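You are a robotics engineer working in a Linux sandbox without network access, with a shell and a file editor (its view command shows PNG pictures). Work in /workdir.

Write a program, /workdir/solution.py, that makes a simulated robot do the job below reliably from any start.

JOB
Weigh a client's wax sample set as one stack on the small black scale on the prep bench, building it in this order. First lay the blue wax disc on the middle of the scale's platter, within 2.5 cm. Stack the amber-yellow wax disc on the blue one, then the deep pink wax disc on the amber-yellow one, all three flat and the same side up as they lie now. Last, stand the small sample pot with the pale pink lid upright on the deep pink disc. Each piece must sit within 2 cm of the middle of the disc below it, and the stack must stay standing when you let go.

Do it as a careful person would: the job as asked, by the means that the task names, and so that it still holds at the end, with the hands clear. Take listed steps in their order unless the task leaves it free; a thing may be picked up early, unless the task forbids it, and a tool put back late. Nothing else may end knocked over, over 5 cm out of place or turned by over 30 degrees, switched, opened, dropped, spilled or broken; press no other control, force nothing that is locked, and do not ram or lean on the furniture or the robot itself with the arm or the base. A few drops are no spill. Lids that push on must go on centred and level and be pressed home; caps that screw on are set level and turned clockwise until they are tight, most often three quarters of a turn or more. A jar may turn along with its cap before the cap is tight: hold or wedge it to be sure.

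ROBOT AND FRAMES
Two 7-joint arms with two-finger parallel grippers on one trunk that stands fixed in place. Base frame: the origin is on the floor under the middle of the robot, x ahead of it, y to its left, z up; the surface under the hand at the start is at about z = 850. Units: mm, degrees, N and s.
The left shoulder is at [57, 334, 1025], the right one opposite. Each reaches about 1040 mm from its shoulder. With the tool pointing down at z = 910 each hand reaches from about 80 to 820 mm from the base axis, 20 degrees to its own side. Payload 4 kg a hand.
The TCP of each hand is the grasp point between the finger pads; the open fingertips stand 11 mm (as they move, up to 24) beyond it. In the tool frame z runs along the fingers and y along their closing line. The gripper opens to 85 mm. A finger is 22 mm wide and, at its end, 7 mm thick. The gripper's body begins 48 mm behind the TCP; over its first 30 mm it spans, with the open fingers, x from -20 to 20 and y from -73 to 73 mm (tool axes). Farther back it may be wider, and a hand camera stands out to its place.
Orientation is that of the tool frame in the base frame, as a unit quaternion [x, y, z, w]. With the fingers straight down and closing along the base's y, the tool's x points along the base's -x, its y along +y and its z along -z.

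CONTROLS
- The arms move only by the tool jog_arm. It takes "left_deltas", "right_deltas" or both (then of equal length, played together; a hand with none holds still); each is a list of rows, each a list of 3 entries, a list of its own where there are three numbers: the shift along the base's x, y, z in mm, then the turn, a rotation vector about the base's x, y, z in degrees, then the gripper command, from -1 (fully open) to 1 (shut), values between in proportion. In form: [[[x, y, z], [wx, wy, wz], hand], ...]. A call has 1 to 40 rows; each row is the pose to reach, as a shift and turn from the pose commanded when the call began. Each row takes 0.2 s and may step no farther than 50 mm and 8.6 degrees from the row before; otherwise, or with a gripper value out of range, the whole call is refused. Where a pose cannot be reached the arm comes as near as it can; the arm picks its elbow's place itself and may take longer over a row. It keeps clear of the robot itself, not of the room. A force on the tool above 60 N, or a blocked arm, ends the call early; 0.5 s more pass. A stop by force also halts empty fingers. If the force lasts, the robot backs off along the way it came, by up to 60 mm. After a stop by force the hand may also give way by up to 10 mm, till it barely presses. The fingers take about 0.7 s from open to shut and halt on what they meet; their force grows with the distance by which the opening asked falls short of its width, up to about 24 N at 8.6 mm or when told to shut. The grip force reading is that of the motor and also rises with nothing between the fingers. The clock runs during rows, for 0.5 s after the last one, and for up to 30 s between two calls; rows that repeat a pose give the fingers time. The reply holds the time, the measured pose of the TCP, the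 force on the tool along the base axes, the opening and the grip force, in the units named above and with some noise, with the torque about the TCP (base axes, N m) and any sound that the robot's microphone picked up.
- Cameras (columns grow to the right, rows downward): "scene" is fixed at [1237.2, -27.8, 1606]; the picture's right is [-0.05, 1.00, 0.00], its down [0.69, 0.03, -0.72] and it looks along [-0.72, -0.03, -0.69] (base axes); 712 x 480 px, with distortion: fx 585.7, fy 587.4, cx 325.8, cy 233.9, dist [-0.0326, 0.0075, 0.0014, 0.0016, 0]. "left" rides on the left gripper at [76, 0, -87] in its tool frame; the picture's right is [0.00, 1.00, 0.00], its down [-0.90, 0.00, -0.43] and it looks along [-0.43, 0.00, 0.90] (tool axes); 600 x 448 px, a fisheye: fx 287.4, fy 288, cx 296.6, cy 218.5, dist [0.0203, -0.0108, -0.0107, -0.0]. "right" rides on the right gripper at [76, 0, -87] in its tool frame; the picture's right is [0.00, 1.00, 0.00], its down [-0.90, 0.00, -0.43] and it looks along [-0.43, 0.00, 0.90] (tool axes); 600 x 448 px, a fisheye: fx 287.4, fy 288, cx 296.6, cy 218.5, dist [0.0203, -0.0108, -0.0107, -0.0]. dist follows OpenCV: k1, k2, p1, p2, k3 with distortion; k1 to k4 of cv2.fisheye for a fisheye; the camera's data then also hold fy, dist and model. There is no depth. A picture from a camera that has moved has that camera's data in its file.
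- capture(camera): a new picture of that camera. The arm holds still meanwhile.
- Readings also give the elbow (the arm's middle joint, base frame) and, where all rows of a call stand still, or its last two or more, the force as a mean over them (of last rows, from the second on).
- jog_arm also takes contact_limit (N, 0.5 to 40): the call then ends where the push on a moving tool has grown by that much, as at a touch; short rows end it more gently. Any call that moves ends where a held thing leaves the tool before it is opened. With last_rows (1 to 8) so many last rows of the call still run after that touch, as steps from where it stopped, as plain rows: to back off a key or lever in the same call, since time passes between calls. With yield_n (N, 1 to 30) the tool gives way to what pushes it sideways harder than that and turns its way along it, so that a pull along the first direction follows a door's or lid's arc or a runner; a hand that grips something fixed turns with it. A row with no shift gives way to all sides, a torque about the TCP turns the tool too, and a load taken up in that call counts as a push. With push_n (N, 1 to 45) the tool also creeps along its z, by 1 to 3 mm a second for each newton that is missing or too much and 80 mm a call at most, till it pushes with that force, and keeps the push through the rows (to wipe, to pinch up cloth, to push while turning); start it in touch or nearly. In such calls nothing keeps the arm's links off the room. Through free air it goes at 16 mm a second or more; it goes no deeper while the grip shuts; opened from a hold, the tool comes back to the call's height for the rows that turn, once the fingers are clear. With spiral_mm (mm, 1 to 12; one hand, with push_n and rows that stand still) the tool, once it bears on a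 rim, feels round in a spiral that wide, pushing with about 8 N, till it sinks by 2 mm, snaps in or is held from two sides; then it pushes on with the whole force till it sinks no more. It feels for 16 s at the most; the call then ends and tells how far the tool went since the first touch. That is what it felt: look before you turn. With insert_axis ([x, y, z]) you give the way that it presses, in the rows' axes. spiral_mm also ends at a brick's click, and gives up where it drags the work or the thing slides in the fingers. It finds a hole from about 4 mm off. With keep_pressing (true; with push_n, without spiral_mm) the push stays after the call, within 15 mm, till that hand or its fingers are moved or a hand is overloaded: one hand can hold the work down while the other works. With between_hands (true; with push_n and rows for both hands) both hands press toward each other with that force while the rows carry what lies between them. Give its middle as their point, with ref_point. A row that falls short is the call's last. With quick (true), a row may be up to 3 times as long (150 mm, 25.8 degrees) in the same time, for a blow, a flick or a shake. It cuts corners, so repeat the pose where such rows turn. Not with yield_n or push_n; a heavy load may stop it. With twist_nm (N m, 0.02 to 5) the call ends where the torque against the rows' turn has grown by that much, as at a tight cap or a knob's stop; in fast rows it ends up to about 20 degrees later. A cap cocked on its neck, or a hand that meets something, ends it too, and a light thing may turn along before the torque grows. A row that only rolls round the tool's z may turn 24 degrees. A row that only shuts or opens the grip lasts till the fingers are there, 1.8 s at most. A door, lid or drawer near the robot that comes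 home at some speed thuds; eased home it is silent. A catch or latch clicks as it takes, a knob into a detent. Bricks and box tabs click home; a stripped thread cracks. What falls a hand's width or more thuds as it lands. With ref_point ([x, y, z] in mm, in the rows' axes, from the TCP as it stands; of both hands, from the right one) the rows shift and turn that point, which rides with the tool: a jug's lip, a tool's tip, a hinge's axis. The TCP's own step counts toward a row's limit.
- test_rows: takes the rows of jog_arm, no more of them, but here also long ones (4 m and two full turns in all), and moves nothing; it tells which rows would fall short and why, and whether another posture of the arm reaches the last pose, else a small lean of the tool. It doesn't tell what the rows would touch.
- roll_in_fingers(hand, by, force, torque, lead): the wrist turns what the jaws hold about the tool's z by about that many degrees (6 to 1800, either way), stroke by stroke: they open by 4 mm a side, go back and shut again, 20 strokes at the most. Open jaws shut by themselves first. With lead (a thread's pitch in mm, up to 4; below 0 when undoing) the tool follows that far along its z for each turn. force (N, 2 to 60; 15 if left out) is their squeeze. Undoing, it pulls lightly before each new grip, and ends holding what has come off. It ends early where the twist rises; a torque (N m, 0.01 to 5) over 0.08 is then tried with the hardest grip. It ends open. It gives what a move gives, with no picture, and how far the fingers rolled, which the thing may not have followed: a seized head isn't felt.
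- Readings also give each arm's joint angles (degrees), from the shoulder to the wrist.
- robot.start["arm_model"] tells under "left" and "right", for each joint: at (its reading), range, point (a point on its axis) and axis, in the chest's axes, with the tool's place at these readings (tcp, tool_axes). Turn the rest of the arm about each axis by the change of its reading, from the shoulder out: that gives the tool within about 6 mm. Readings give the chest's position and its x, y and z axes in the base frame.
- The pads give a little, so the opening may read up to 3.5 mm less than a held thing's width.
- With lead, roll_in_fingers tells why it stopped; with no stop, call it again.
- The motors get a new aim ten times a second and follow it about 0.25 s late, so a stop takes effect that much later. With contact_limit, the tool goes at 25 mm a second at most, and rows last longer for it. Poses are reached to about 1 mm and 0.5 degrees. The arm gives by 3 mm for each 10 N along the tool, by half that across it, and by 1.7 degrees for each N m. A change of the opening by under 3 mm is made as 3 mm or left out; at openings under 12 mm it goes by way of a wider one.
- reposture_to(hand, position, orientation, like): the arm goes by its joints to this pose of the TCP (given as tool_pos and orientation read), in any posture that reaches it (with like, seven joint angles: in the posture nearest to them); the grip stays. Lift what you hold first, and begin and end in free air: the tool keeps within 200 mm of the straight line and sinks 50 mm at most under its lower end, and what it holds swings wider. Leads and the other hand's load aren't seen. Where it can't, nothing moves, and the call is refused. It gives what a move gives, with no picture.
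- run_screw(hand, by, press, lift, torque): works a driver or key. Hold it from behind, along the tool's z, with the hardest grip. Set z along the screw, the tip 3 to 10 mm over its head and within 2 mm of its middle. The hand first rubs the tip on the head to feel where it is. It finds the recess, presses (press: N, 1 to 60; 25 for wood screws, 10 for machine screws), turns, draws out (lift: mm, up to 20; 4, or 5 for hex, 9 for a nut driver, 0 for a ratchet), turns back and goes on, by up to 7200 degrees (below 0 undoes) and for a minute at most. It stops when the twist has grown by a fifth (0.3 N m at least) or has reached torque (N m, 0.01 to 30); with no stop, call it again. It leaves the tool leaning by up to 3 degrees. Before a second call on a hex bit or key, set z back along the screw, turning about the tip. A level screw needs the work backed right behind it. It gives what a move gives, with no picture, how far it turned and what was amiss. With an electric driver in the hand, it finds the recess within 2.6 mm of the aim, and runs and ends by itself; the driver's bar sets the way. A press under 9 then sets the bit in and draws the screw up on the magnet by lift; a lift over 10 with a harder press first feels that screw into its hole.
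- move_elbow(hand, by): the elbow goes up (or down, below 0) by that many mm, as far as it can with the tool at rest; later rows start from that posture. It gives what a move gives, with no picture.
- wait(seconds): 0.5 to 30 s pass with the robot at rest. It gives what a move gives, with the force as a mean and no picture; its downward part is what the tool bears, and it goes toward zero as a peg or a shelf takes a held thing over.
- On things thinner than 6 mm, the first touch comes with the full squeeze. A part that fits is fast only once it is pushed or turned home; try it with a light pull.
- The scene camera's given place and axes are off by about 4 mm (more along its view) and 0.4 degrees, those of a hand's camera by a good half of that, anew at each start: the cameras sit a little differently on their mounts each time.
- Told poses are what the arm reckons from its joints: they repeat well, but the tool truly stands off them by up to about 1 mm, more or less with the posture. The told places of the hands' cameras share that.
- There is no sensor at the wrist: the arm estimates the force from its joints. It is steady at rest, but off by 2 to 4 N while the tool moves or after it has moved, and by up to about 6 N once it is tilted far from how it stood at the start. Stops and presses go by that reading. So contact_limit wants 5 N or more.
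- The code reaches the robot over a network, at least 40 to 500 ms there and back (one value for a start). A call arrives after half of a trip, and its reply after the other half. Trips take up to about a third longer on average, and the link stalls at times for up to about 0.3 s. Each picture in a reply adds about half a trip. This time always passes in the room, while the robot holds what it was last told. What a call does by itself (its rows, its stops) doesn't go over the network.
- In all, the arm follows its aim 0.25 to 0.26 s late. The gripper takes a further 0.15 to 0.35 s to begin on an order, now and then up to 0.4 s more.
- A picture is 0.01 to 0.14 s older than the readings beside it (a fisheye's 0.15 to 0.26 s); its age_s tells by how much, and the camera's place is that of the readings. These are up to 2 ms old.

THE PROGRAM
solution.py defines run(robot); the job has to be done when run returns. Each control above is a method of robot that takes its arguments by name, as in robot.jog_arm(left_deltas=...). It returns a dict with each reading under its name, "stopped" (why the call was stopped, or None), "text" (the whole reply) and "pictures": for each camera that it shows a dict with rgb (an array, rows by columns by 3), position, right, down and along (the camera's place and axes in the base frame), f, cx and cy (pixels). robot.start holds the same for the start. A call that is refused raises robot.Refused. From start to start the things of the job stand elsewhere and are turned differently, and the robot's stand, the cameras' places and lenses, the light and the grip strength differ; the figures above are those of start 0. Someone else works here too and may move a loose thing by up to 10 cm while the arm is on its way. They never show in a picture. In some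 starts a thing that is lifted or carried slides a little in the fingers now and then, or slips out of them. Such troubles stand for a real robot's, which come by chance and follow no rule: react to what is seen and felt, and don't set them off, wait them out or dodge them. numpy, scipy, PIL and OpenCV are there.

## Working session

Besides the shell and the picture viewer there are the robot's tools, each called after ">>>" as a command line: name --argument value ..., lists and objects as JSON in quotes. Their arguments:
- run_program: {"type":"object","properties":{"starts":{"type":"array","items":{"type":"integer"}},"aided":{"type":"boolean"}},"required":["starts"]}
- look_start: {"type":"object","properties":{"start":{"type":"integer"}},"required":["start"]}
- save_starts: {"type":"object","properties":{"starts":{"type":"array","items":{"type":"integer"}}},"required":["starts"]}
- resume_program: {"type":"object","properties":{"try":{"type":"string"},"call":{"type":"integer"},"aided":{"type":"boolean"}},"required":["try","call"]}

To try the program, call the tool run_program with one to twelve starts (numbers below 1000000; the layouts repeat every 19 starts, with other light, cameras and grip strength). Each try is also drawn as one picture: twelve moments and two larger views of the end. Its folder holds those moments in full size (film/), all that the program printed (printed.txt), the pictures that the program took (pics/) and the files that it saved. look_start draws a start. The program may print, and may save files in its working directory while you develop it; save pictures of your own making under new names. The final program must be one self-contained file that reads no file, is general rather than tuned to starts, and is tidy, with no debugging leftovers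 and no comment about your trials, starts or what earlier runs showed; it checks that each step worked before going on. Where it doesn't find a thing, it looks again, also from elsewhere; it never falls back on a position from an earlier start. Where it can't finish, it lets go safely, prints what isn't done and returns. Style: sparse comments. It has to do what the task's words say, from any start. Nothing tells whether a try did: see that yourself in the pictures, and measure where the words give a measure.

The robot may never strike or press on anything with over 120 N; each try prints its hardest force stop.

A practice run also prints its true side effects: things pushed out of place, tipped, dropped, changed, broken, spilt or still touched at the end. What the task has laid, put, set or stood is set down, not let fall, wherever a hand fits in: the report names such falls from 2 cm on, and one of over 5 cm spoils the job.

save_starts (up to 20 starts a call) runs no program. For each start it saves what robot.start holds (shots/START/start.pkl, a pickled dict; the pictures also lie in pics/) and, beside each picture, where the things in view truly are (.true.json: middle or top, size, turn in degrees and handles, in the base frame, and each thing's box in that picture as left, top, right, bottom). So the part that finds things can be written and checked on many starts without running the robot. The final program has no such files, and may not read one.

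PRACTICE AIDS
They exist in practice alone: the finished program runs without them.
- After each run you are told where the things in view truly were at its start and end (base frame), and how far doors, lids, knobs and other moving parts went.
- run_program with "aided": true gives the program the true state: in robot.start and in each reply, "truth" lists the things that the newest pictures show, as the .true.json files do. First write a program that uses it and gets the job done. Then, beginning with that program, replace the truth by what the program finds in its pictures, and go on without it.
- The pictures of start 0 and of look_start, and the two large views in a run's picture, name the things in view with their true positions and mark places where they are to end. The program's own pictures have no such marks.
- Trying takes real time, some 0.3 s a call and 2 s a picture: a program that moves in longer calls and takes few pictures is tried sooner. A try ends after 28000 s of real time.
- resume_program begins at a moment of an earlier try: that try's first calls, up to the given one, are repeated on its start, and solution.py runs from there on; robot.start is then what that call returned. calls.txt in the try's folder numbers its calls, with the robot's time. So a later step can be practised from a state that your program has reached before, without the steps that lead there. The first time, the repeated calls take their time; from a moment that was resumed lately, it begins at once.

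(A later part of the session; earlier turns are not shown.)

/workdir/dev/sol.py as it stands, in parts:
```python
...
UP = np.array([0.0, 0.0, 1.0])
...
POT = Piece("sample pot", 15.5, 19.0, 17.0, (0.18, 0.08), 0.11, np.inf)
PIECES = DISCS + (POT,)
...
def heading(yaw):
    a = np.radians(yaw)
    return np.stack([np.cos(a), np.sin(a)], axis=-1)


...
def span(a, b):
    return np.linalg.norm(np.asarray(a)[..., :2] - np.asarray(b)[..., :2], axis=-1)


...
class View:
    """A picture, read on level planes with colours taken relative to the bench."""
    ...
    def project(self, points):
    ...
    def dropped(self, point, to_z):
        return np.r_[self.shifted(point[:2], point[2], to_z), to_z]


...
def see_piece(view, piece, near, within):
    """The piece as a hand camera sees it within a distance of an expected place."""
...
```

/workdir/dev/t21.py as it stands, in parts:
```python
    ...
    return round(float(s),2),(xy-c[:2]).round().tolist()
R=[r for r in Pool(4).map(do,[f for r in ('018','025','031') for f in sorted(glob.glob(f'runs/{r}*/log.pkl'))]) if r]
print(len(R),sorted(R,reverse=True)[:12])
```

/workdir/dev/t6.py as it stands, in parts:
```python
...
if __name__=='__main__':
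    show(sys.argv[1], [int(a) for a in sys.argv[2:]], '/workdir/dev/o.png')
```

>>> run_program --starts '[311,310]' --aided true

```text
start 311: the program ran to its end; ended at 337 s after 158 calls; force stops 0; side effects: sample pot tipped; picture: runs/034_start311/film.png
truly, at the start (base frame, mm): azulene wax tablet middle [493.0, 108.0, 858.0], turned -116.0 degrees; bench scale pan top [810.0, -170.0, 883.0], turned -90.0 degrees; honey wax tablet middle [629.0, 380.0, 858.0], turned -19.0 degrees; rose wax tablet middle [444.0, 290.0, 858.0], turned -131.0 degrees; sample pot of cream middle [662.0, 46.0, 859.0], turned -144.0 degrees; bench cloth middle [537.0, -98.0, 853.0], its own corners [[647.0, -191.0, 853.0], [632.0, 6.0, 854.0], [434.0, -8.0, 853.0], [449.0, -205.0, 853.0]], 100% lying open; bench scale tare button middle [724.0, -216.0, 875.0], slid to -0.0 (shut 0.0, open 3.0); bench scale middle [793.0, -170.0, 861.0], turned -90.0 degrees; bench scale platter middle [812.0, -170.0, 881.0], slid to 0.4 (shut 0.0, open 6.0); prep bench end stack top drawer middle [617.0, -39.0, 698.0], slid to 0.0 (shut 0.0, open 343.0)
truly, at the end (base frame, mm): azulene wax tablet middle [808.0, -171.0, 890.0], turned -145.0 degrees; bench scale pan top [810.0, -170.0, 882.0], turned -90.0 degrees; honey wax tablet middle [814.0, -169.0, 906.0], turned -53.0 degrees; rose wax tablet middle [854.0, -150.0, 890.0], turned -173.0 degrees; sample pot of cream middle [912.0, -129.0, 859.0], turned 10.0 degrees
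truly, parts that move: bench scale tare button slides from 0 (shut) to 3 (open) mm: -0 at the start, -0 to -0 on the way, -0 at the end; bench scale platter slides from 0 (shut) to 6 (open) mm: 0.4 at the start, 0.4 to 2 on the way, 0.7 at the end; prep bench end stack top drawer slides from 0 (shut) to 343 (open) mm: 0 at the start, 0 to 0 on the way, 0 at the end; cordless firming wand power switch turns from -7 (shut) to 7 (open) degrees: -7 at the start, -7 to -7 on the way, -7 at the end; prep bench second-row stack top drawer slides from 0 (shut) to 343 (open) mm: -0 at the start, -0 to -0 on the way, -0 at the end; prep bench end stack second drawer slides from 0 (shut) to 343 (open) mm: 0 at the start, 0 to 0 on the way, 0 at the end; label printer print button slides from 0 (shut) to 3 (open) mm: -0 at the start, -0 to -0 on the way, -0 at the end; prep bench second-row stack second drawer slides from 0 (shut) to 343 (open) mm: 0 at the start, 0 to 0 on the way, 0 at the end
The blue disc is in place, 4 mm off the middle.
The amber disc is in place, 4 mm off the middle.
The deep pink disc is in place, 4 mm off the middle.
Stopping: the sample pot is not to be seen.
Not stacked: sample pot.

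start 310: the program ran to its end; ended at 267 s after 138 calls; force stops 0; side effects: none; picture: runs/034_start310/film.png
truly, at the start (base frame, mm): azulene wax tablet middle [666.0, 191.0, 858.0], turned 128.0 degrees; bench scale pan top [810.0, -270.0, 883.0], turned -90.0 degrees; honey wax tablet middle [458.0, 49.0, 858.0], turned -82.0 degrees; rose wax tablet middle [649.0, 26.0, 858.0], turned -26.0 degrees; sample pot of cream middle [547.0, 89.0, 859.0], turned 106.0 degrees; bench cloth middle [537.0, -198.0, 853.0], its own corners [[647.0, -291.0, 853.0], [632.0, -94.0, 854.0], [434.0, -108.0, 853.0], [449.0, -305.0, 853.0]], 100% lying open; open tub of contact gel middle [760.0, 240.0, 875.0], turned -90.0 degrees; gel spatula middle [740.0, 30.0, 855.0], turned 94.0 degrees; bench scale tare button middle [724.0, -316.0, 875.0], slid to -0.0 (shut 0.0, open 3.0); prep bench second-row stack top drawer middle [617.0, 322.0, 698.0], slid to -0.0 (shut 0.0, open 343.0); clay brush middle [815.0, 20.0, 856.0], turned 87.0 degrees; prep bench end stack top drawer middle [617.0, -139.0, 698.0], slid to 0.0 (shut 0.0, open 343.0); bench scale middle [793.0, -270.0, 861.0], turned -90.0 degrees; practice belly pad middle [810.0, 460.0, 880.0], turned -90.0 degrees; bench scale platter middle [812.0, -270.0, 881.0], slid to 0.4 (shut 0.0, open 6.0); open tub of clay mask middle [910.0, 230.0, 875.0], turned -90.0 degrees
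truly, at the end (base frame, mm): azulene wax tablet middle [810.0, -271.0, 890.0], turned 96.0 degrees; bench scale pan top [810.0, -270.0, 882.0], turned -90.0 degrees; honey wax tablet middle [813.0, -270.0, 906.0], turned -117.0 degrees; rose wax tablet middle [817.0, -269.0, 922.0], turned -49.0 degrees; sample pot of cream middle [818.0, -268.0, 940.0], turned -54.0 degrees; bench cloth middle [537.0, -198.0, 853.0], its own corners [[647.0, -291.0, 853.0], [632.0, -94.0, 854.0], [434.0, -108.0, 853.0], [449.0, -305.0, 853.0]], 100% lying open
truly, parts that move: bench scale tare button slides from 0 (shut) to 3 (open) mm: -0 at the start, -0 to -0 on the way, -0 at the end; prep bench second-row stack top drawer slides from 0 (shut) to 343 (open) mm: -0 at the start, -0 to -0 on the way, -0 at the end; prep bench end stack top drawer slides from 0 (shut) to 343 (open) mm: 0 at the start, 0 to 0 on the way, 0 at the end; bench scale platter slides from 0 (shut) to 6 (open) mm: 0.4 at the start, 0.4 to 2 on the way, 0.7 at the end; cordless firming wand power switch turns from -7 (shut) to 7 (open) degrees: -7 at the start, -7 to -7 on the way, -7 at the end; label printer print button slides from 0 (shut) to 3 (open) mm: -0 at the start, -0 to -0 on the way, -0 at the end; prep bench end stack second drawer slides from 0 (shut) to 343 (open) mm: 0 at the start, 0 to 0 on the way, 0 at the end
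The blue disc is in place, 3 mm off the middle.
The amber disc is in place, 2 mm off the middle.
The deep pink disc is in place, 3 mm off the middle.
Trying the sample pot again: it slipped out of the fingers.
The sample pot is upside down; laying it on its side.
The sample pot lies on its side; standing it up.
The sample pot is in place, 2 mm off the middle.
The stack is complete.
```

```bash
cd /workdir/runs/034_start311; grep -n "" trace.txt | sed -n 20,100p | cut -c1-260
```

```text
20:45.5 r put_on_stack 6 [804.1, -171.1, 921.1] 39.1 41.8 [-0.5, -1.4, -0.6] [2, 50, -21, 63, 21, 40, -6]  
21:49.6 r put_on_stack>set_down 40 [804.4, -171.0, 908.3] 39.1 41.0 [0.0, -2.3, 2.4] [2, 51, -20, 64, 21, 38, -7] stopped in row 17 (right hand): the force on the tool changed by as much as was asked; the 
22:50.6 r put_on_stack>set_down 1 [804.4, -171.2, 908.8] 39.1 42.0 [-0.4, -1.7, 1.2] [1, 51, -21, 63, 20, 39, -6]  
23:52.2 r put_on_stack>set_down>release>set_jaws 2 [804.4, -171.2, 909.0] 54.8 0.0 [-0.3, -1.6, 0.3] [1, 51, -21, 63, 20, 39, -6]  
24:54.5 r put_on_stack>set_down>release>withdraw 7 [746.3, -189.2, 1013.6] 54.8 0.0 [-0.2, -1.8, 0.9] [-2, 38, -24, 70, 17, 46, -4]  
25:56.0 r locate_piece>look>hover>travel 1 [745.4, -182.7, 1014.5] 84.7 0.0 [-1.2, -1.4, 0.8] [1, 37, -20, 70, 18, 46, -12]  
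26:   PIC 8 right locate_piece>look azul[809.0, -170.0, 891.0]t0 hone[629.0, 380.0, 858.0]t0 rose[444.0, 290.0, 858.0]t0 samp[662.0, 46.0, 859.0]t0
27:61.0 r locate_piece>leads>overviews>survey>rest>travel 13 [330.7, -400.0, 1119.1] 84.7 0.0 [-0.5, -1.3, 1.3] [-28, -4, -12, 97, -1, 87, 16]  
28:   PIC 9 scene locate_piece>leads>overviews>survey azul[809.0, -170.0, 891.0]t0 hone[629.0, 380.0, 858.0]t0 rose[444.0, 290.0, 858.0]t0 samp[662.0, 46.0, 859.0]t0
29:67.4 r locate_piece>look>hover>travel 21 [584.0, 322.2, 980.4] 85.3 0.0 [-0.7, -0.8, -0.7] [39, 52, -29, 60, 44, 30, -27]  
30:   PIC 10 right locate_piece>look azul[809.0, -170.0, 891.0]t0 hone[629.0, 380.0, 858.0]t0 rose[444.0, 290.0, 858.0]t0 samp[662.0, 46.0, 859.0]t0
31:69.2 r approach>hover>travel 1 [586.5, 330.4, 980.1] 84.7 0.1 [0.9, -1.6, 1.0] [39, 54, -30, 57, 43, 31, -25]  
32:71.5 r approach 4 [625.6, 379.3, 907.7] 54.8 0.0 [0.3, -1.1, -0.2] [43, 68, -30, 40, 42, 32, -19]  
33:   PIC 11 right  azul[809.0, -170.0, 891.0]t0 hone[629.0, 380.0, 858.0]t0 rose[444.0, 290.0, 858.0]t0 samp[662.0, 46.0, 859.0]t0
34:74.2 r pick>lower_round 7 [622.9, 374.7, 873.7] 54.8 0.1 [0.0, -0.5, -0.4] [43, 68, -27, 44, 44, 28, -22]  
35:   PIC 12 right pick azul[809.0, -170.0, 891.0]t0 hone[629.0, 380.0, 858.0]t0 rose[444.0, 290.0, 858.0]t0 samp[662.0, 46.0, 859.0]t0
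36:76.4 r pick>close_on>squeeze>set_jaws 2 [622.9, 374.8, 874.3] 41.2 41.5 [0.2, -0.5, -0.3] [43, 68, -27, 44, 44, 28, -22]  
37:82.5 r put_on_stack>carry 26 [759.4, -39.0, 901.7] 40.9 42.0 [-1.2, -1.7, -1.2] [18, 45, -7, 85, 44, 5, -40]  
38:   PIC 13 right put_on_stack>check_hold azul[809.0, -170.0, 891.0]t0 hone[767.0, -37.0, 885.0]t1 rose[444.0, 290.0, 858.0]t0 samp[662.0, 46.0, 859.0]t0
39:84.9 r put_on_stack>carry 6 [760.0, -119.1, 922.1] 40.9 42.7 [-1.7, -1.2, -0.2] [13, 41, -5, 91, 42, 3, -40]  
40:   PIC 14 right put_on_stack>check_hold azul[809.0, -170.0, 891.0]t0 hone[768.0, -118.0, 906.0]t0 rose[444.0, 290.0, 858.0]t0 samp[662.0, 46.0, 859.0]t0
41:87.4 r put_on_stack 6 [804.3, -170.3, 933.5] 40.9 41.6 [-0.2, 0.6, 0.1] [-3, 45, -23, 83, 48, 12, -33]  
42:92.4 r put_on_stack>set_down 40 [804.6, -170.3, 921.3] 40.9 41.3 [-0.2, -0.8, 4.1] [-1, 46, -20, 84, 49, 9, -35] stopped in row 21 (right hand): the force on the tool changed by as much as was asked; the 
43:93.4 r put_on_stack>set_down 1 [804.1, -170.7, 921.9] 40.9 42.0 [1.4, 0.2, 3.4] [-2, 46, -20, 83, 48, 10, -35]  
44:95.0 r put_on_stack>set_down>release>set_jaws 2 [804.3, -170.8, 920.9] 55.7 0.0 [-0.3, -1.0, 0.9] [-2, 46, -20, 83, 48, 10, -35]  
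45:97.2 r put_on_stack>set_down>release>withdraw 7 [747.0, -188.9, 1026.3] 55.7 0.0 [0.2, -1.8, 0.1] [-13, 34, -35, 89, 42, 20, -26]  
46:98.6 r locate_piece>look>hover>travel 3 [749.2, -181.6, 1029.2] 85.3 0.1 [-0.4, 0.1, 0.0] [-6, 40, -37, 66, 32, 52, -19]  
47:   PIC 15 right locate_piece>look azul[809.0, -170.0, 890.0]t0 hone[812.0, -169.0, 906.0]t0 rose[444.0, 290.0, 858.0]t0 samp[662.0, 46.0, 859.0]t0
48:102.7 r locate_piece>leads>overviews>survey>rest>travel 13 [329.8, -399.4, 1120.2] 85.3 0.0 [-0.7, -1.1, 2.6] [-51, -5, -32, 97, -3, 87, 19]  
49:   PIC 16 scene locate_piece>leads>overviews>survey azul[809.0, -170.0, 890.0]t0 hone[812.0, -169.0, 906.0]t0 rose[444.0, 290.0, 858.0]t0 samp[662.0, 46.0, 859.0]t0
50:107.8 r locate_piece>look>hover>travel 18 [401.1, 234.2, 981.1] 85.3 0.0 [0.1, -1.3, -1.3] [31, 41, -50, 82, 48, 45, -34]  
51:   PIC 17 right locate_piece>look azul[809.0, -170.0, 890.0]t0 hone[812.0, -169.0, 906.0]t0 rose[444.0, 290.0, 858.0]t0 samp[662.0, 46.0, 859.0]t0
52:109.5 r approach>hover>travel 1 [411.5, 238.7, 981.8] 85.3 0.2 [-1.2, -1.4, 0.3] [32, 42, -49, 80, 49, 46, -33]  
53:111.1 r approach 4 [441.4, 290.4, 908.8] 55.1 0.0 [-1.9, 0.1, 2.1] [38, 52, -43, 72, 53, 42, -34]  
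54:   PIC 18 right  azul[809.0, -170.0, 890.0]t0 hone[812.0, -169.0, 906.0]t0 rose[444.0, 290.0, 858.0]t0 samp[662.0, 46.0, 859.0]t0
55:113.8 r pick>lower_round 7 [441.5, 285.8, 876.2] 55.1 0.0 [-0.7, -1.7, 0.3] [37, 54, -42, 75, 56, 38, -37]  
56:   PIC 19 right pick azul[809.0, -170.0, 890.0]t0 hone[812.0, -169.0, 906.0]t0 rose[444.0, 290.0, 858.0]t0 samp[662.0, 46.0, 859.0]t0
57:115.8 r pick>close_on>squeeze>set_jaws 2 [441.9, 285.9, 876.1] 40.0 16.8 [-0.5, -1.7, 0.2] [37, 54, -42, 75, 56, 38, -37]  
58:121.9 r put_on_stack>carry 26 [767.6, -37.8, 903.9] 40.0 16.3 [0.3, -0.6, -0.1] [5, 56, -40, 62, 47, 45, -26]  
59:   PIC 20 right put_on_stack>check_hold azul[809.0, -170.0, 890.0]t0 hone[812.0, -169.0, 906.0]t0 rose[772.0, -36.0, 886.0]t0 samp[662.0, 46.0, 859.0]t0
60:124.5 r put_on_stack>carry 6 [768.3, -118.5, 926.0] 40.0 17.0 [-1.2, 0.1, 0.5] [-2, 51, -39, 68, 45, 43, -27]  
61:   PIC 21 right put_on_stack>check_hold azul[809.0, -170.0, 890.0]t0 hone[812.0, -169.0, 906.0]t0 rose[773.0, -117.0, 908.0]t0 samp[662.0, 46.0, 859.0]t0
62:127.2 r put_on_stack 7 [812.0, -168.2, 952.4] 40.0 16.0 [0.0, -0.9, -0.5] [-6, 55, -44, 57, 43, 51, -16]  
63:132.2 r put_on_stack>set_down 40 [812.7, -167.9, 938.5] 40.0 16.0 [0.9, 0.0, 4.1] [-6, 55, -43, 58, 44, 49, -17] stopped in row 21 (right hand): the force on the tool changed by as much as was asked; the 
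64:133.2 r put_on_stack>set_down 1 [812.2, -168.4, 939.0] 40.0 16.1 [1.9, 0.1, 3.8] [-6, 55, -43, 58, 43, 49, -17]  
65:134.8 r put_on_stack>set_down>release>set_jaws 2 [812.2, -168.4, 938.8] 54.8 0.0 [1.5, -0.1, 1.7] [-6, 55, -43, 58, 43, 49, -17]  
66:137.1 r put_on_stack>set_down>release>withdraw 7 [754.8, -186.7, 1043.1] 54.8 0.1 [-1.1, -0.6, -1.0] [-11, 43, -46, 63, 37, 56, -15]  
67:138.6 r locate_piece>look>hover>travel 1 [753.2, -179.5, 1046.8] 84.7 0.2 [1.4, 0.9, 1.0] [-8, 42, -44, 63, 38, 56, -21]  
68:   PIC 22 right locate_piece>look azul[808.0, -170.0, 890.0]t0 hone[812.0, -169.0, 906.0]t0 rose[817.0, -167.0, 922.0]t0 samp[662.0, 46.0, 859.0]t0
69:142.8 r locate_piece>leads>overviews>survey>rest>travel 13 [329.7, -399.0, 1119.3] 84.7 0.1 [-0.6, -1.5, 1.9] [-69, -6, -47, 96, -4, 87, 22]  
70:   PIC 23 scene locate_piece>leads>overviews>survey azul[808.0, -170.0, 890.0]t0 hone[812.0, -169.0, 906.0]t0 rose[817.0, -167.0, 922.0]t0 samp[662.0, 46.0, 859.0]t0
71:148.0 r locate_piece>look>hover>travel 14 [599.8, 8.6, 982.8] 84.7 0.1 [0.0, -2.5, 1.4] [4, 37, -47, 87, 45, 42, -33]  
72:   PIC 24 right locate_piece>look azul[808.0, -170.0, 890.0]t0 hone[812.0, -169.0, 906.0]t0 rose[817.0, -167.0, 922.0]t0 samp[662.0, 46.0, 859.0]t0
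73:150.5 r approach>hover>travel 1 [609.2, 15.0, 981.8] 84.7 0.0 [-1.9, -1.0, -0.7] [5, 38, -47, 85, 46, 43, -33]  
74:152.0 r approach 4 [658.8, 47.3, 910.5] 44.7 0.0 [-1.8, -0.9, 0.5] [11, 49, -42, 77, 52, 40, -35]  
75:   PIC 25 right  azul[808.0, -170.0, 890.0]t0 hone[812.0, -169.0, 906.0]t0 rose[817.0, -167.0, 922.0]t0 samp[662.0, 46.0, 859.0]t0
76:154.7 r pick>lower_round 7 [657.3, 43.9, 876.7] 44.7 0.1 [1.7, -1.3, 0.7] [12, 50, -38, 80, 54, 35, -38]  
77:   PIC 26 right pick azul[808.0, -170.0, 890.0]t0 hone[812.0, -169.0, 906.0]t0 rose[817.0, -167.0, 922.0]t0 samp[662.0, 46.0, 859.0]t0
78:156.8 r pick>close_on>squeeze>set_jaws 2 [657.4, 44.0, 877.2] 30.7 42.2 [1.7, -1.3, 1.1] [12, 50, -38, 80, 54, 35, -38]  
79:159.8 r put_on_stack>carry 10 [770.3, -37.2, 905.3] 30.7 41.9 [-0.1, -1.7, 0.4] [5, 57, -41, 61, 48, 46, -26]  
80:   PIC 27 right put_on_stack>check_hold azul[808.0, -170.0, 890.0]t0 hone[812.0, -169.0, 906.0]t0 rose[817.0, -167.0, 922.0]t0 samp[775.0, -35.0, 888.0]t0
81:162.3 r put_on_stack>carry 6 [769.6, -117.6, 923.5] 30.7 41.8 [-1.2, 0.1, -0.4] [-2, 52, -41, 68, 48, 44, -29]  
82:   PIC 28 right put_on_stack>check_hold azul[808.0, -170.0, 890.0]t0 hone[812.0, -169.0, 906.0]t0 rose[817.0, -167.0, 922.0]t0 samp[775.0, -116.0, 906.0]t0
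83:165.2 r put_on_stack 8 [813.6, -167.1, 968.1] 30.7 41.8 [-0.7, -1.4, 0.9] [-6, 54, -44, 54, 43, 53, -16]  
84:169.7 r put_on_stack>set_down 40 [814.8, -167.3, 956.0] 30.7 41.9 [0.2, -0.6, 2.3] [-6, 55, -45, 55, 45, 52, -17] stopped in row 19 (right hand): the force on the tool changed by as much as was asked; the 
85:170.7 r put_on_stack>set_down 1 [813.9, -167.4, 956.7] 30.7 41.8 [1.2, -0.5, 2.3] [-6, 55, -46, 56, 45, 52, -16]  
86:172.3 r put_on_stack>set_down>release>set_jaws 2 [813.9, -167.3, 956.6] 44.7 0.1 [0.8, -0.4, 1.0] [-6, 55, -46, 56, 45, 52, -16]  
87:174.5 r put_on_stack>set_down>release>withdraw 7 [756.6, -185.3, 1061.0] 44.7 0.1 [-0.5, -1.5, -0.1] [-11, 43, -49, 60, 38, 59, -15]  
88:176.0 r locate_piece>look>hover>travel 1 [756.7, -178.7, 1062.9] 84.7 0.0 [-0.9, -4.0, 0.1] [-8, 43, -48, 59, 41, 61, -21]  
89:   PIC 29 right locate_piece>look azul[808.0, -171.0, 890.0]t0 hone[814.0, -169.0, 906.0]t0 rose[854.0, -150.0, 890.0]t0 samp[912.0, -129.0, 859.0]t180
90:178.5 r locate_piece>look>hover>travel 2 [797.1, -178.8, 1014.8] 84.7 0.0 [-2.3, -1.0, 0.5] [-6, 50, -45, 54, 43, 58, -21]  
91:   PIC 30 right locate_piece>look azul[808.0, -171.0, 890.0]t0 hone[814.0, -169.0, 906.0]t0 rose[854.0, -150.0, 890.0]t0 samp[912.0, -129.0, 859.0]t180
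92:181.1 r locate_piece>look>hover>travel 2 [756.9, -141.6, 1014.7] 84.7 0.1 [-0.3, -0.1, -0.4] [-5, 45, -45, 64, 43, 54, -24]  
93:   PIC 31 right locate_piece>look azul[808.0, -171.0, 890.0]t0 hone[814.0, -169.0, 906.0]t0 rose[854.0, -150.0, 890.0]t0 samp[912.0, -129.0, 859.0]t180
94:185.9 r locate_piece>leads>overviews>survey>rest>travel 14 [329.3, -399.8, 1120.6] 84.7 0.1 [-1.3, -1.1, 1.8] [-75, -7, -51, 96, -6, 88, 24]  
95:190.0 r locate_piece>leads>overviews>survey>rest>reposture reposture_to [329.8, -400.0, 1120.1] 84.7 0.0 [-0.4, -1.2, 1.8] [-8, -5, 6, 98, 0, 87, 14]  
96:   PIC 32 scene locate_piece>leads>overviews>survey azul[808.0, -171.0, 890.0]t0 hone[814.0, -169.0, 906.0]t0 rose[854.0, -150.0, 890.0]t0 samp[912.0, -129.0, 859.0]t180
97:194.8 r locate_piece>look>hover>travel 15 [782.4, -136.4, 1015.3] 84.7 0.1 [0.1, -1.3, 0.1] [14, 43, -1, 57, 1, 51, 0]  
98:   PIC 33 right locate_piece>look azul[808.0, -171.0, 890.0]t0 hone[814.0, -169.0, 906.0]t0 rose[854.0, -150.0, 890.0]t0 samp[912.0, -129.0, 859.0]t180
99:198.8 r locate_piece>look>hover>travel 9 [471.8, -272.5, 982.6] 84.7 0.0 [1.0, -3.5, -0.8] [5, 2, -2, 127, -3, 21, 5]  
100:   PIC 34 right locate_piece>look azul[808.0, -171.0, 890.0]t0 hone[814.0, -169.0, 906.0]t0 rose[854.0, -150.0, 890.0]t0 samp[912.0, -129.0, 859.0]t180
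```

```bash
cd /workdir; ls runs | awk -F_ '{print $1}' | uniq -c | tr '\n' ' '; cat > /tmp/bias.py <<'E'
import sys,pickle,glob,numpy as np
sys.path.insert(0,'/workdir/dev')
from sol import *
N=['azul','hone','rose','samp']
for d in sys.argv[1:]:
    L=pickle.load(open(d+'/log.pkl','rb'))
    print(d)
    for i,e in enumerate(L):
        if e['cam']!='right': continue
        T={t['name'][:4]:np.array(t['centre'],float) for t in e['truth'] if 'tablet' in t['name'] or 'sample pot' in t['name']}
        if not T: continue
        v=View(e['pic'])
        c=[(span(T[n],v.eye)+ (0 if T[n][2]>870 else 30)-0.1*T[n][2],k) for k,n in enumerate(N) if n in T]
        k=min(c)[1]; p=PIECES[k]; tr=T[N[k]]-p.height/2*UP
        if span(tr,v.eye)>80: continue
        s=see_piece(v,p,tr,12)
        if s is None: print(i,e['tag'][-22:],N[k],'none'); continue
        print(i,e['tag'][-22:].ljust(22),N[k],'eye-rel',np.round(tr-v.eye),'err',np.round(s-tr,1),'dropped',np.round((v.dropped(s,tr[2])-tr)[:2],1))
E
python3 /tmp/bias.py runs/034_start311 | head -32
```

```text
      1 002       1 003       3 006       1 007       5 008       1 009       5 010       1 011       1 012       1 013       3 014      12 015       2 016       6 017      12 018       4 019       4 020       4 021       4 022       1 023       1 024      12 025       3 026       3 027       3 028       4 029       1 030       6 031       5 032      12 033       2 034 runs/034_start311
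3 locate_piece>look      azul eye-rel [  34.   29. -244.] err [0.1 2.3 7.5] dropped [1.2 3.3]
4                        azul eye-rel [ -14.  -17. -172.] err [-0.8  1.   8.6] dropped [-1.6  0.2]
5 pick                   azul eye-rel [ -11.  -14. -140.] err [-1.   0.6  8.6] dropped [-1.7 -0.2]
6 ut_on_stack>check_hold azul eye-rel [ -15.   -7. -139.] err [-0.7  0.6  7.9] dropped [-1.7  0.2]
7 ut_on_stack>check_hold azul eye-rel [ -17.   -5. -140.] err [0.1 0.4 9.5] dropped [-1.2  0.1]
8 locate_piece>look      azul eye-rel [  43.    7. -245.] err [0.1 2.5 9.7] dropped [1.9 2.9]
11                        hone eye-rel [  10.    8. -172.] err [-1.5  0.2  7.4] dropped [-1.1  0.5]
12 pick                   hone eye-rel [  13.   13. -139.] err [-1.6 -0.2  8.8] dropped [-0.8  0.7]
13 ut_on_stack>check_hold hone eye-rel [  17.    6. -140.] err [-2.2  0.5  9.9] dropped [-1.1  0.9]
14 ut_on_stack>check_hold hone eye-rel [  18.    4. -139.] err [-2.2  1.3 10.2] dropped [-0.9  1.7]
15 locate_piece>look azul none
17 locate_piece>look      rose eye-rel [  32.   36. -245.] err [-2.   1.2 15. ] dropped [0.  3.7]
18                        rose eye-rel [  -8.  -19. -171.] err [-0.4  0.9  9.5] dropped [-0.9 -0.2]
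19 pick                   rose eye-rel [  -8.  -16. -140.] err [-0.9  1.   9.7] dropped [-1.5 -0.1]
20 ut_on_stack>check_hold rose eye-rel [ -15.   -7. -139.] err [-1.   0.9  8.9] dropped [-2.1  0.5]
21 ut_on_stack>check_hold rose eye-rel [ -15.   -5. -139.] err [-0.9  0.7 10.1] dropped [-2.2  0.3]
22 locate_piece>look azul none
24 locate_piece>look      samp eye-rel [  44.   25. -246.] err [-3.5  0.5 17.7] dropped [-0.4  2.4]
25                        samp eye-rel [ -14.  -13. -174.] err [-0.6  0.9  6. ] dropped [-1.2  0.5]
26 pick                   samp eye-rel [ -13.  -10. -141.] err [-0.7  0.5  6.4] dropped [-1.3  0.1]
27 ut_on_stack>check_hold samp eye-rel [ -15.   -7. -140.] err [-0.3  0.5  6.7] dropped [-1.1  0.1]
28 ut_on_stack>check_hold samp eye-rel [ -16.   -5. -140.] err [-0.1  1.   6.7] dropped [-0.9  0.8]
29 locate_piece>look azul none
30 locate_piece>look      hone eye-rel [  -4.    5. -230.] err [0.4 1.6 9.2] dropped [0.3 1.9]
31 locate_piece>look azul none
33 locate_piece>look      hone eye-rel [  10.  -39. -230.] err [-0.   2.4 12. ] dropped [0.6 0.4]
35 locate_piece>look azul none
```

```bash
cd /workdir; cat > /tmp/lev.py <<'E'
import sys,pickle,glob,numpy as np
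sys.path.insert(0,'/workdir/dev')
from sol import *
N=['azul','hone','rose','samp']
for d in sys.argv[1:]:
    try: L=pickle.load(open(d+'/log.pkl','rb'))
    except Exception: continue
    out=[]
    for k,n in enumerate(N):
        p=PIECES[k]; row=None
        for i,e in enumerate(L[:-1]):
            if e['cam']!='right' or 'check_hold' not in e['tag']: continue
            T={t['name'][:4]:t for t in e['truth'] if 'tablet' in t['name'] or 'sample pot' in t['name']}
            T2={t['name'][:4]:t for t in L[i+1]['truth'] if 'tablet' in t['name'] or 'sample pot' in t['name']}
            if n not in T or n not in T2 or 'look' not in L[i+1]['tag']: continue
            c=np.array(T[n]['centre'],float)
            if np.linalg.norm(c-e['tcp'])>35 or abs(T2[n]['centre'][2]-(890,906,922,940)[k])>2: continue
            v=View(e['pic']); tr=c-p.height/2*UP
            s=see_piece(v,p,tr,12)
            lean=np.degrees(np.arccos(-Rotation.from_quat(e['rot']).apply([0,0,1])[2]))
            he=np.round((v.dropped(s,tr[2])-tr)[:2]).astype(int) if s is not None else None
            c2=np.array(T2[n]['centre'],float); tr2=c2-p.height/2*UP
            v2=View(L[i+1]['pic']); s2=see_piece(v2,p,tr2,12)
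            te=np.round((v2.dropped(s2,tr2[2])-tr2)[:2]).astype(int) if s2 is not None else None
            off=(c2-np.array(T2[N[k-1]]['centre']))[:2].astype(int) if k and N[k-1] in T2 else None
            f=lambda a:'  -  ' if a is None else f'{a[0]:2d},{a[1]:2d}'
            row=f"L{lean:.0f}t{T[n]['tilt']:<2} h{f(he)} t{f(te)} o{f(off)}"
        out.append(row or '-'*29)
    print(d[5:].replace('_start',''),' | '.join(out))
E
python3 /tmp/lev.py runs/018_* runs/025_* runs/031_* runs/034_*
```

```text
018100 ----------------------------- | ----------------------------- | ----------------------------- | -----------------------------
018101 ----------------------------- | ----------------------------- | ----------------------------- | -----------------------------
018102 ----------------------------- | ----------------------------- | ----------------------------- | -----------------------------
018103 ----------------------------- | ----------------------------- | ----------------------------- | -----------------------------
018104 ----------------------------- | ----------------------------- | ----------------------------- | -----------------------------
018105 ----------------------------- | ----------------------------- | ----------------------------- | -----------------------------
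018106 ----------------------------- | ----------------------------- | ----------------------------- | -----------------------------
018107 ----------------------------- | ----------------------------- | ----------------------------- | -----------------------------
018108 ----------------------------- | ----------------------------- | ----------------------------- | -----------------------------
018109 ----------------------------- | ----------------------------- | ----------------------------- | -----------------------------
018110 ----------------------------- | ----------------------------- | ----------------------------- | -----------------------------
018111 ----------------------------- | ----------------------------- | ----------------------------- | -----------------------------
025105 ----------------------------- | ----------------------------- | ----------------------------- | -----------------------------
025200 ----------------------------- | ----------------------------- | ----------------------------- | -----------------------------
025201 ----------------------------- | ----------------------------- | ----------------------------- | -----------------------------
025202 ----------------------------- | ----------------------------- | ----------------------------- | -----------------------------
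025203 ----------------------------- | ----------------------------- | ----------------------------- | -----------------------------
025204 ----------------------------- | ----------------------------- | ----------------------------- | -----------------------------
025205 ----------------------------- | ----------------------------- | ----------------------------- | -----------------------------
025206 ----------------------------- | ----------------------------- | ----------------------------- | -----------------------------
025207 ----------------------------- | ----------------------------- | ----------------------------- | -----------------------------
025208 ----------------------------- | ----------------------------- | ----------------------------- | -----------------------------
025209 ----------------------------- | ----------------------------- | ----------------------------- | -----------------------------
025210 ----------------------------- | ----------------------------- | ----------------------------- | -----------------------------
031215 ----------------------------- | ----------------------------- | ----------------------------- | -----------------------------
031216 ----------------------------- | ----------------------------- | ----------------------------- | -----------------------------
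031217 ----------------------------- | ----------------------------- | ----------------------------- | -----------------------------
031218 ----------------------------- | ----------------------------- | ----------------------------- | -----------------------------
031219 ----------------------------- | ----------------------------- | ----------------------------- | -----------------------------
031220 ----------------------------- | ----------------------------- | ----------------------------- | -----------------------------
034310 ----------------------------- | ----------------------------- | ----------------------------- | -----------------------------
034311 ----------------------------- | ----------------------------- | ----------------------------- | -----------------------------
```

```bash
cd /workdir; sed -i "s/if np.linalg.norm(c-e\['tcp'\])>35 or/if span(c,e['pic']['position'])>70 or/; s/lean=np.degrees.*/lean=np.degrees(np.arccos(-(0.9*np.array(e['pic']['along'])-0.43*np.array(e['pic']['down']))[2]\/0.9974))/" /tmp/lev.py; python3 /tmp/lev.py runs/018_* runs/025_* runs/031_* runs/034_*
```

```text
018100 L30t0  h  -   t  -   o  -   | L30t0  h  -   t  -   o 3, 0 | L30t0  h 4,-6 t  -   o 2, 0 | L30t0  h 2,-1 t 2,-1 o 2, 0
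018101 L30t0  h  -   t  -   o  -   | L30t0  h  -   t  -   o 2, 1 | L30t0  h 3,-6 t  -   o 1, 1 | L30t0  h-1,-1 t 0,-1 o 1, 0
018102 L30t0  h  -   t  -   o  -   | L30t0  h  -   t  -   o 1, 2 | L30t0  h 4,-4 t  -   o 0, 0 | L30t0  h 1, 1 t 2, 2 o 1, 0
018103 L30t0  h  -   t  -   o  -   | L30t0  h  -   t  -   o 3, 1 | L30t0  h 5,-7 t  -   o 2, 2 | L30t0  h 1,-1 t 3,-1 o 1, 3
018104 L30t0  h  -   t  -   o  -   | L30t0  h  -   t  -   o 4, 1 | L30t0  h 2,-3 t  -   o 1, 2 | L30t0  h 1, 2 t 2, 2 o 2, 0
018105 L30t0  h  -   t  -   o  -   | L30t0  h 1,-2 t  -   o 1, 1 | L30t4  h-1, 0 t 0, 0 o 2, 0 | -----------------------------
018106 L30t0  h  -   t  -   o  -   | L30t0  h  -   t  -   o 6, 2 | L30t0  h 1,-5 t  -   o 1, 0 | L30t0  h-2,-1 t 0,-1 o-1, 1
018107 L30t0  h  -   t  -   o  -   | L30t0  h 0, 0 t  -   o 0, 0 | L30t1  h 0, 1 t-1, 0 o-1, 0 | L46t0  h-4,-1 t 0, 1 o 2, 1
018108 L30t0  h  -   t  -   o  -   | L30t0  h  -   t  -   o 2, 0 | L30t0  h 5,-2 t  -   o 2, 0 | L30t0  h 6, 2 t 3, 1 o 1, 0
018109 L30t0  h  -   t  -   o  -   | L30t0  h  -   t  -   o 0, 2 | L30t0  h-1,-3 t  -   o 2, 1 | L30t1  h-2,-2 t-2,-1 o 0, 1
018110 L30t0  h  -   t  -   o  -   | L30t0  h  -   t  -   o 2, 1 | L30t0  h 2,-3 t  -   o 2, 1 | L30t0  h 0, 1 t  -   o 0, 0
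018111 L30t0  h  -   t  -   o  -   | L30t0  h  -   t  -   o 3, 1 | L30t0  h 2,-4 t  -   o 3, 2 | L30t0  h-1, 1 t-1, 2 o 2, 1
025105 L30t0  h  -   t  -   o  -   | L30t0  h  -   t  -   o 0, 0 | L30t0  h 1,-3 t  -   o 2, 1 | L30t0  h-1, 0 t 0, 1 o 0, 0
025200 L30t0  h  -   t  -   o  -   | L30t0  h  -   t  -   o 2, 1 | L30t0  h 3,-5 t  -   o 0, 1 | L30t4  h 0,-1 t 0,-1 o-1, 1
025201 L30t0  h  -   t  -   o  -   | L30t0  h  -   t  -   o 0, 1 | L30t0  h 0,-1 t  -   o 1, 1 | L30t0  h 1, 1 t 1, 1 o-1,-1
025202 L30t0  h  -   t  -   o  -   | L30t0  h 1,-2 t  -   o 0, 1 | L30t0  h 0,-1 t-1, 0 o-1,-1 | L46t0  h 0,-1 t 0,-1 o 0, 0
025203 L30t0  h  -   t  -   o  -   | L30t0  h  -   t  -   o 3, 1 | L30t0  h 5,-3 t 3, 2 o 2, 1 | L30t4  h 2, 1 t 3, 2 o 1, 0
025204 L30t0  h  -   t  -   o  -   | L30t0  h  -   t  -   o 4, 1 | L30t0  h 3,-3 t  -   o 1, 1 | L30t0  h 1, 1 t 0, 1 o 2, 1
025205 L30t0  h-1, 0 t  -   o  -   | L30t1  h-1, 2 t-1, 2 o 1, 2 | ----------------------------- | -----------------------------
025206 L30t0  h  -   t  -   o  -   | L30t0  h  -   t  -   o 0, 0 | L30t0  h 2,-2 t  -   o-1,-1 | L30t0  h 2, 0 t 1, 0 o-2, 0
025207 L30t0  h  -   t  -   o  -   | L30t0  h  -   t  -   o 1, 1 | L30t0  h 5,-7 t  -   o 3, 1 | L30t0  h 2,-1 t 2,-1 o 2, 1
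025208 L30t0  h  -   t  -   o  -   | L30t0  h  -   t  -   o 0, 0 | L30t0  h 2,-3 t  -   o-1, 0 | L30t0  h 1, 0 t 0, 0 o 0, 0
025209 L30t0  h  -   t  -   o  -   | L30t0  h  -   t  -   o 2, 0 | L30t0  h 4,-5 t  -   o 1, 0 | L30t3  h 3,-1 t 3, 0 o 1, 0
025210 L30t0  h  -   t  -   o  -   | L30t0  h  -   t  -   o 2, 0 | L30t0  h 5,-2 t  -   o 2, 2 | L30t0  h 4, 2 t 4, 2 o 0,-1
031215 L30t0  h  -   t  -   o  -   | L30t0  h  -   t  -   o 1, 1 | L30t0  h 1,-3 t  -   o 0, 0 | L30t0  h-2, 1 t-2, 1 o 0, 0
031216 L30t0  h  -   t  -   o  -   | L30t0  h  -   t  -   o 1, 0 | L30t0  h 3,-1 t  -   o 2,-1 | L30t0  h-2, 1 t 2, 1 o 0, 1
031217 L30t0  h  -   t  -   o  -   | L30t0  h  -   t  -   o 2, 0 | L30t0  h 4,-5 t 1, 0 o 2, 1 | L30t0  h 1, 1 t 2, 1 o 3, 0
031218 L30t0  h  -   t  -   o  -   | L30t0  h  -   t  -   o 2, 1 | L30t0  h 3,-3 t  -   o 3, 0 | L30t0  h 0, 0 t 3,-1 o 4, 0
031219 L30t0  h  -   t  -   o  -   | L30t0  h  -   t  -   o 2, 1 | L30t0  h 2,-2 t  -   o 3, 0 | L30t0  h 0, 2 t 1, 3 o 0, 1
031220 L30t0  h  -   t  -   o  -   | L30t0  h  -   t  -   o 1, 0 | L30t0  h 2,-4 t  -   o 1, 2 | L30t1  h 1, 0 t 0,-1 o 1, 1
034310 L30t0  h  -   t  -   o  -   | L30t0  h  -   t  -   o 3, 1 | L30t0  h 7,-5 t  -   o 4, 1 | L30t3  h 2, 1 t 5, 1 o 1, 1
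034311 L30t0  h  -   t  -   o  -   | L30t0  h  -   t 1, 3 o 6, 2 | L30t0  h-2, 0 t 1, 2 o 5, 2 | -----------------------------
```

```bash
cd /workdir; sed -i "s/if span(c,e\['pic'\]\['position'\])>70 or/if span(c,e['pic']['position'])>70 or span(c,T2[n]['centre'])<20 or/" /tmp/lev.py; python3 /tmp/lev.py runs/018_* runs/025_* runs/031_* runs/034_*
```

```text
018100 L30t0  h 1,-1 t 2,-2 o  -   | L30t0  h 1, 0 t 3,-1 o 3, 1 | L46t0  h 2,-1 t 3,-2 o 3, 0 | L30t0  h 2,-1 t 2,-1 o 2, 0
018101 L30t0  h-1,-2 t 0,-1 o  -   | L30t0  h-1,-1 t 1,-1 o 2, 1 | L30t1  h-1,-1 t 1,-1 o 1, 1 | L30t0  h-1,-1 t 0,-1 o 1, 0
018102 L30t0  h 1, 1 t 2, 1 o  -   | L46t0  h 2, 0 t 3, 0 o 0, 1 | L30t1  h 2, 1 t 2, 1 o 1, 0 | L30t0  h 1, 1 t 2, 2 o 1, 0
018103 L30t1  h 0,-1 t 3, 0 o  -   | L38t0  h 1,-2 t 3, 1 o 3, 1 | L30t0  h 1,-1 t 4, 1 o 2, 2 | L30t0  h 1,-1 t 3,-1 o 1, 3
018104 L30t0  h 1, 1 t 1, 2 o  -   | L30t0  h 1, 1 t 2, 3 o 3, 1 | L30t1  h 0, 2 t 3, 2 o 1, 2 | L30t0  h 1, 2 t 2, 2 o 2, 0
018105 L30t1  h-1, 1 t 0, 1 o  -   | L30t0  h-1, 0 t 1, 1 o 1, 0 | L30t4  h-1, 0 t 0, 0 o 2, 0 | -----------------------------
018106 L30t0  h-2,-1 t 0, 0 o  -   | L30t0  h-2,-1 t-1, 0 o 6, 2 | L30t0  h-2,-1 t 0,-1 o 1, 0 | L30t0  h-2,-1 t 0,-1 o-1, 1
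018107 L30t1  h 0, 0 t 0, 1 o  -   | L30t1  h 1, 1 t 0, 1 o 0, 0 | L30t1  h 0, 1 t-1, 0 o-1, 0 | L46t0  h-4,-1 t 0, 1 o 2, 1
018108 L30t1  h 2, 1 t 3, 1 o  -   | L30t2  h 2, 1 t 3, 1 o 2, 0 | L30t1  h 2, 1 t 4, 1 o 2, 0 | L30t0  h 6, 2 t 3, 1 o 1, 0
018109 L30t0  h-2,-1 t-2, 0 o  -   | L30t1  h-3,-2 t-1,-1 o 0, 2 | L30t0  h-2,-2 t-1,-1 o 2, 1 | L30t1  h-2,-2 t-2,-1 o 0, 1
018110 L46t0  h-1, 0 t 0, 1 o  -   | L30t0  h-1, 1 t 1, 1 o 1, 1 | L30t0  h-1, 1 t 1, 2 o 2, 0 | L30t0  h 0, 1 t  -   o 0, 0
018111 L30t0  h-2, 1 t 0, 3 o  -   | L30t1  h-2, 1 t 2, 3 o 2, 0 | L46t1  h-2, 1 t 1, 2 o 3, 2 | L30t0  h-1, 1 t-1, 2 o 2, 1
025105 L30t1  h-1, 0 t-1, 1 o  -   | L30t3  h-1, 1 t 1, 1 o 0, 0 | L38t4  h-1, 1 t 1, 1 o 1, 1 | L30t0  h-1, 0 t 0, 1 o 0, 0
025200 L30t0  h 0,-2 t 1, 0 o  -   | L30t0  h 1,-2 t 1,-1 o 1, 2 | L30t1  h 0,-1 t 1,-1 o 0, 1 | L30t4  h 0,-1 t 0,-1 o-1, 1
025201 L30t0  h 1, 0 t 1, 0 o  -   | L30t0  h 1, 0 t 1, 0 o 0, 1 | L30t0  h 1, 0 t 1, 0 o 1, 2 | L30t0  h 1, 1 t 1, 1 o-1,-1
025202 L46t2  h 1,-1 t 0, 0 o  -   | L30t0  h 0,-1 t-1, 0 o 0, 0 | L30t0  h 0,-1 t-1, 0 o-1,-1 | L46t0  h 0,-1 t 0,-1 o 0, 0
025203 L30t2  h 2, 2 t 3, 2 o  -   | L30t1  h 2, 2 t 4, 3 o 2, 1 | L30t1  h 2, 2 t 4, 2 o 2, 0 | L30t4  h 2, 1 t 3, 2 o 1, 0
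025204 L30t0  h 0, 1 t 1, 2 o  -   | L30t38 h-2,-2 t 1, 2 o 4, 0 | L30t0  h 0, 1 t 0, 1 o 1, 1 | L30t0  h 1, 1 t 0, 1 o 2, 1
025205 L38t4  h-1, 2 t 0, 3 o  -   | L30t1  h-1, 2 t-1, 2 o 1, 2 | ----------------------------- | -----------------------------
025206 L30t0  h 1, 1 t 1,-1 o  -   | L30t0  h 1, 0 t 1,-1 o 0, 0 | L46t1  h 2, 1 t 0, 0 o-1,-1 | L30t0  h 2, 0 t 1, 0 o-2, 0
025207 L30t1  h 2,-1 t 2,-1 o  -   | L30t3  h 1,-1 t 4,-1 o 1, 1 | L30t0  h 1, 0 t 3,-1 o 3, 1 | L30t0  h 2,-1 t 2,-1 o 2, 1
025208 L30t1  h 0, 0 t 0, 0 o  -   | L30t0  h 1, 0 t 1, 0 o 0, 0 | L46t1  h 1,-1 t 1,-1 o-1, 1 | L30t0  h 1, 0 t 0, 0 o 0, 0
025209 L30t0  h 3,-2 t 4,-1 o  -   | L30t0  h 3,-1 t 3,-1 o 1, 0 | L30t0  h 2,-1 t 4,-1 o 1, 0 | L30t3  h 3,-1 t 3, 0 o 1, 0
025210 L30t0  h 3, 1 t 4, 1 o  -   | L30t0  h 3, 1 t 5, 2 o 2, 0 | L30t0  h 4, 1 t 5, 1 o 1, 1 | L30t0  h 4, 2 t 4, 2 o 0,-1
031215 L30t2  h-2, 1 t-1, 2 o  -   | L30t0  h-2, 1 t-2, 2 o 1, 0 | L30t0  h-3, 1 t-1, 2 o 0, 0 | L30t0  h-2, 1 t-2, 1 o 0, 0
031216 L30t0  h 1, 1 t 2, 2 o  -   | L46t1  h 2, 1 t 4, 1 o 1, 1 | L30t0  h 1, 1 t 2, 2 o 2,-1 | L30t0  h-2, 1 t 2, 1 o 0, 1
031217 L30t0  h 0, 1 t 3, 1 o  -   | L38t1  h 1, 1 t 4, 1 o 2, 0 | L30t0  h 1, 1 t 4, 1 o 2, 1 | L30t0  h 1, 1 t 2, 1 o 3, 0
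031218 L30t0  h 0,-1 t 3,-1 o  -   | L30t0  h 0,-1 t 4,-1 o 2, 1 | L30t0  h 1,-1 t 4,-1 o 3, 0 | L30t0  h 0, 0 t 3,-1 o 4, 0
031219 L30t1  h-1, 2 t 1, 3 o  -   | L30t2  h 0, 2 t 1, 2 o 2, 1 | L38t0  h 0, 2 t 0, 3 o 3, 0 | L30t0  h 0, 2 t 1, 3 o 0, 1
031220 L30t1  h-1, 0 t 0, 0 o  -   | L30t2  h 0, 1 t 1, 0 o 1, 0 | L30t0  h 0, 0 t 1, 0 o 1, 2 | L30t1  h 1, 0 t 0,-1 o 1, 1
034310 L30t1  h 1, 1 t 5, 1 o  -   | L30t1  h 2, 1 t 5, 1 o 3, 1 | L30t1  h 1, 1 t 6, 2 o 3, 1 | L30t3  h 2, 1 t 5, 1 o 1, 1
034311 L30t0  h-1, 0 t 2, 3 o  -   | L46t0  h-1, 2 t 3, 3 o 3, 1 | L30t0  h-2, 0 t 1, 2 o 5, 2 | -----------------------------
```

```bash
cd /workdir; cat > /tmp/pot.py <<'E'
import sys,pickle,glob,json,numpy as np
from PIL import Image, ImageDraw
sys.path.insert(0,'/workdir/dev')
from sol import *
tiles=[]
def tile(v,s,label):
    u,w,_=v.project(s+POT.rim*UP)
    im=Image.fromarray(np.uint8(v.rgb)).crop((216,200,376,360)).resize((320,320),Image.BICUBIC)
    d=ImageDraw.Draw(im)
    for a in range(0,360,10):
        u,w,_=v.project(s+POT.rim*UP+np.r_[POT.radius*heading(a),0]); x,y=(u-216)*2,(w-200)*2
        d.ellipse((x-1,y-1,x+1,y+1),fill='cyan')
    d.text((3,3),label,fill='yellow'); tiles.append(im)
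for d in ['018_start107','018_start108','031_start216']:
    L=pickle.load(open('runs/'+d+'/log.pkl','rb'))
    es=[e for e in L if 'check_hold' in e['tag']][-2:]
    for e in es:
        tr=[np.array(t['centre'],float) for t in e['truth'] if 'sample pot' in t['name']][0]-9.5*UP
        v=View(e['pic']); s=see_piece(v,POT,tr,12)
        if s is not None: tile(v,s,f'{d} {np.round(s-tr,1)}')
for d in ['033_start306','033_start300']:
    fs=sorted(glob.glob(f'runs/{d}/pics/*right.png'))[-3:-1]
    for f in fs:
        p=json.load(open(f[:-3]+'json')); p['rgb']=np.array(Image.open(f).convert('RGB'))
        for k in ('right','down','along'): p[k]=np.array(p[k])
        v=View(p); e=v.eye+np.r_[-16,-5,-140]
        s=see_piece(v,POT,e,14)
        if s is not None: tile(v,s,f'{d} {np.round(s-e,1)}')
        else: print(f,'none')
W=Image.new('RGB',(320*4,320*3))
for i,t in enumerate(tiles): W.paste(t,(320*(i%4),320*(i//4)))
W.save('/tmp/pot.png')
E
python3 /tmp/pot.py
```

```text
(no output)
```

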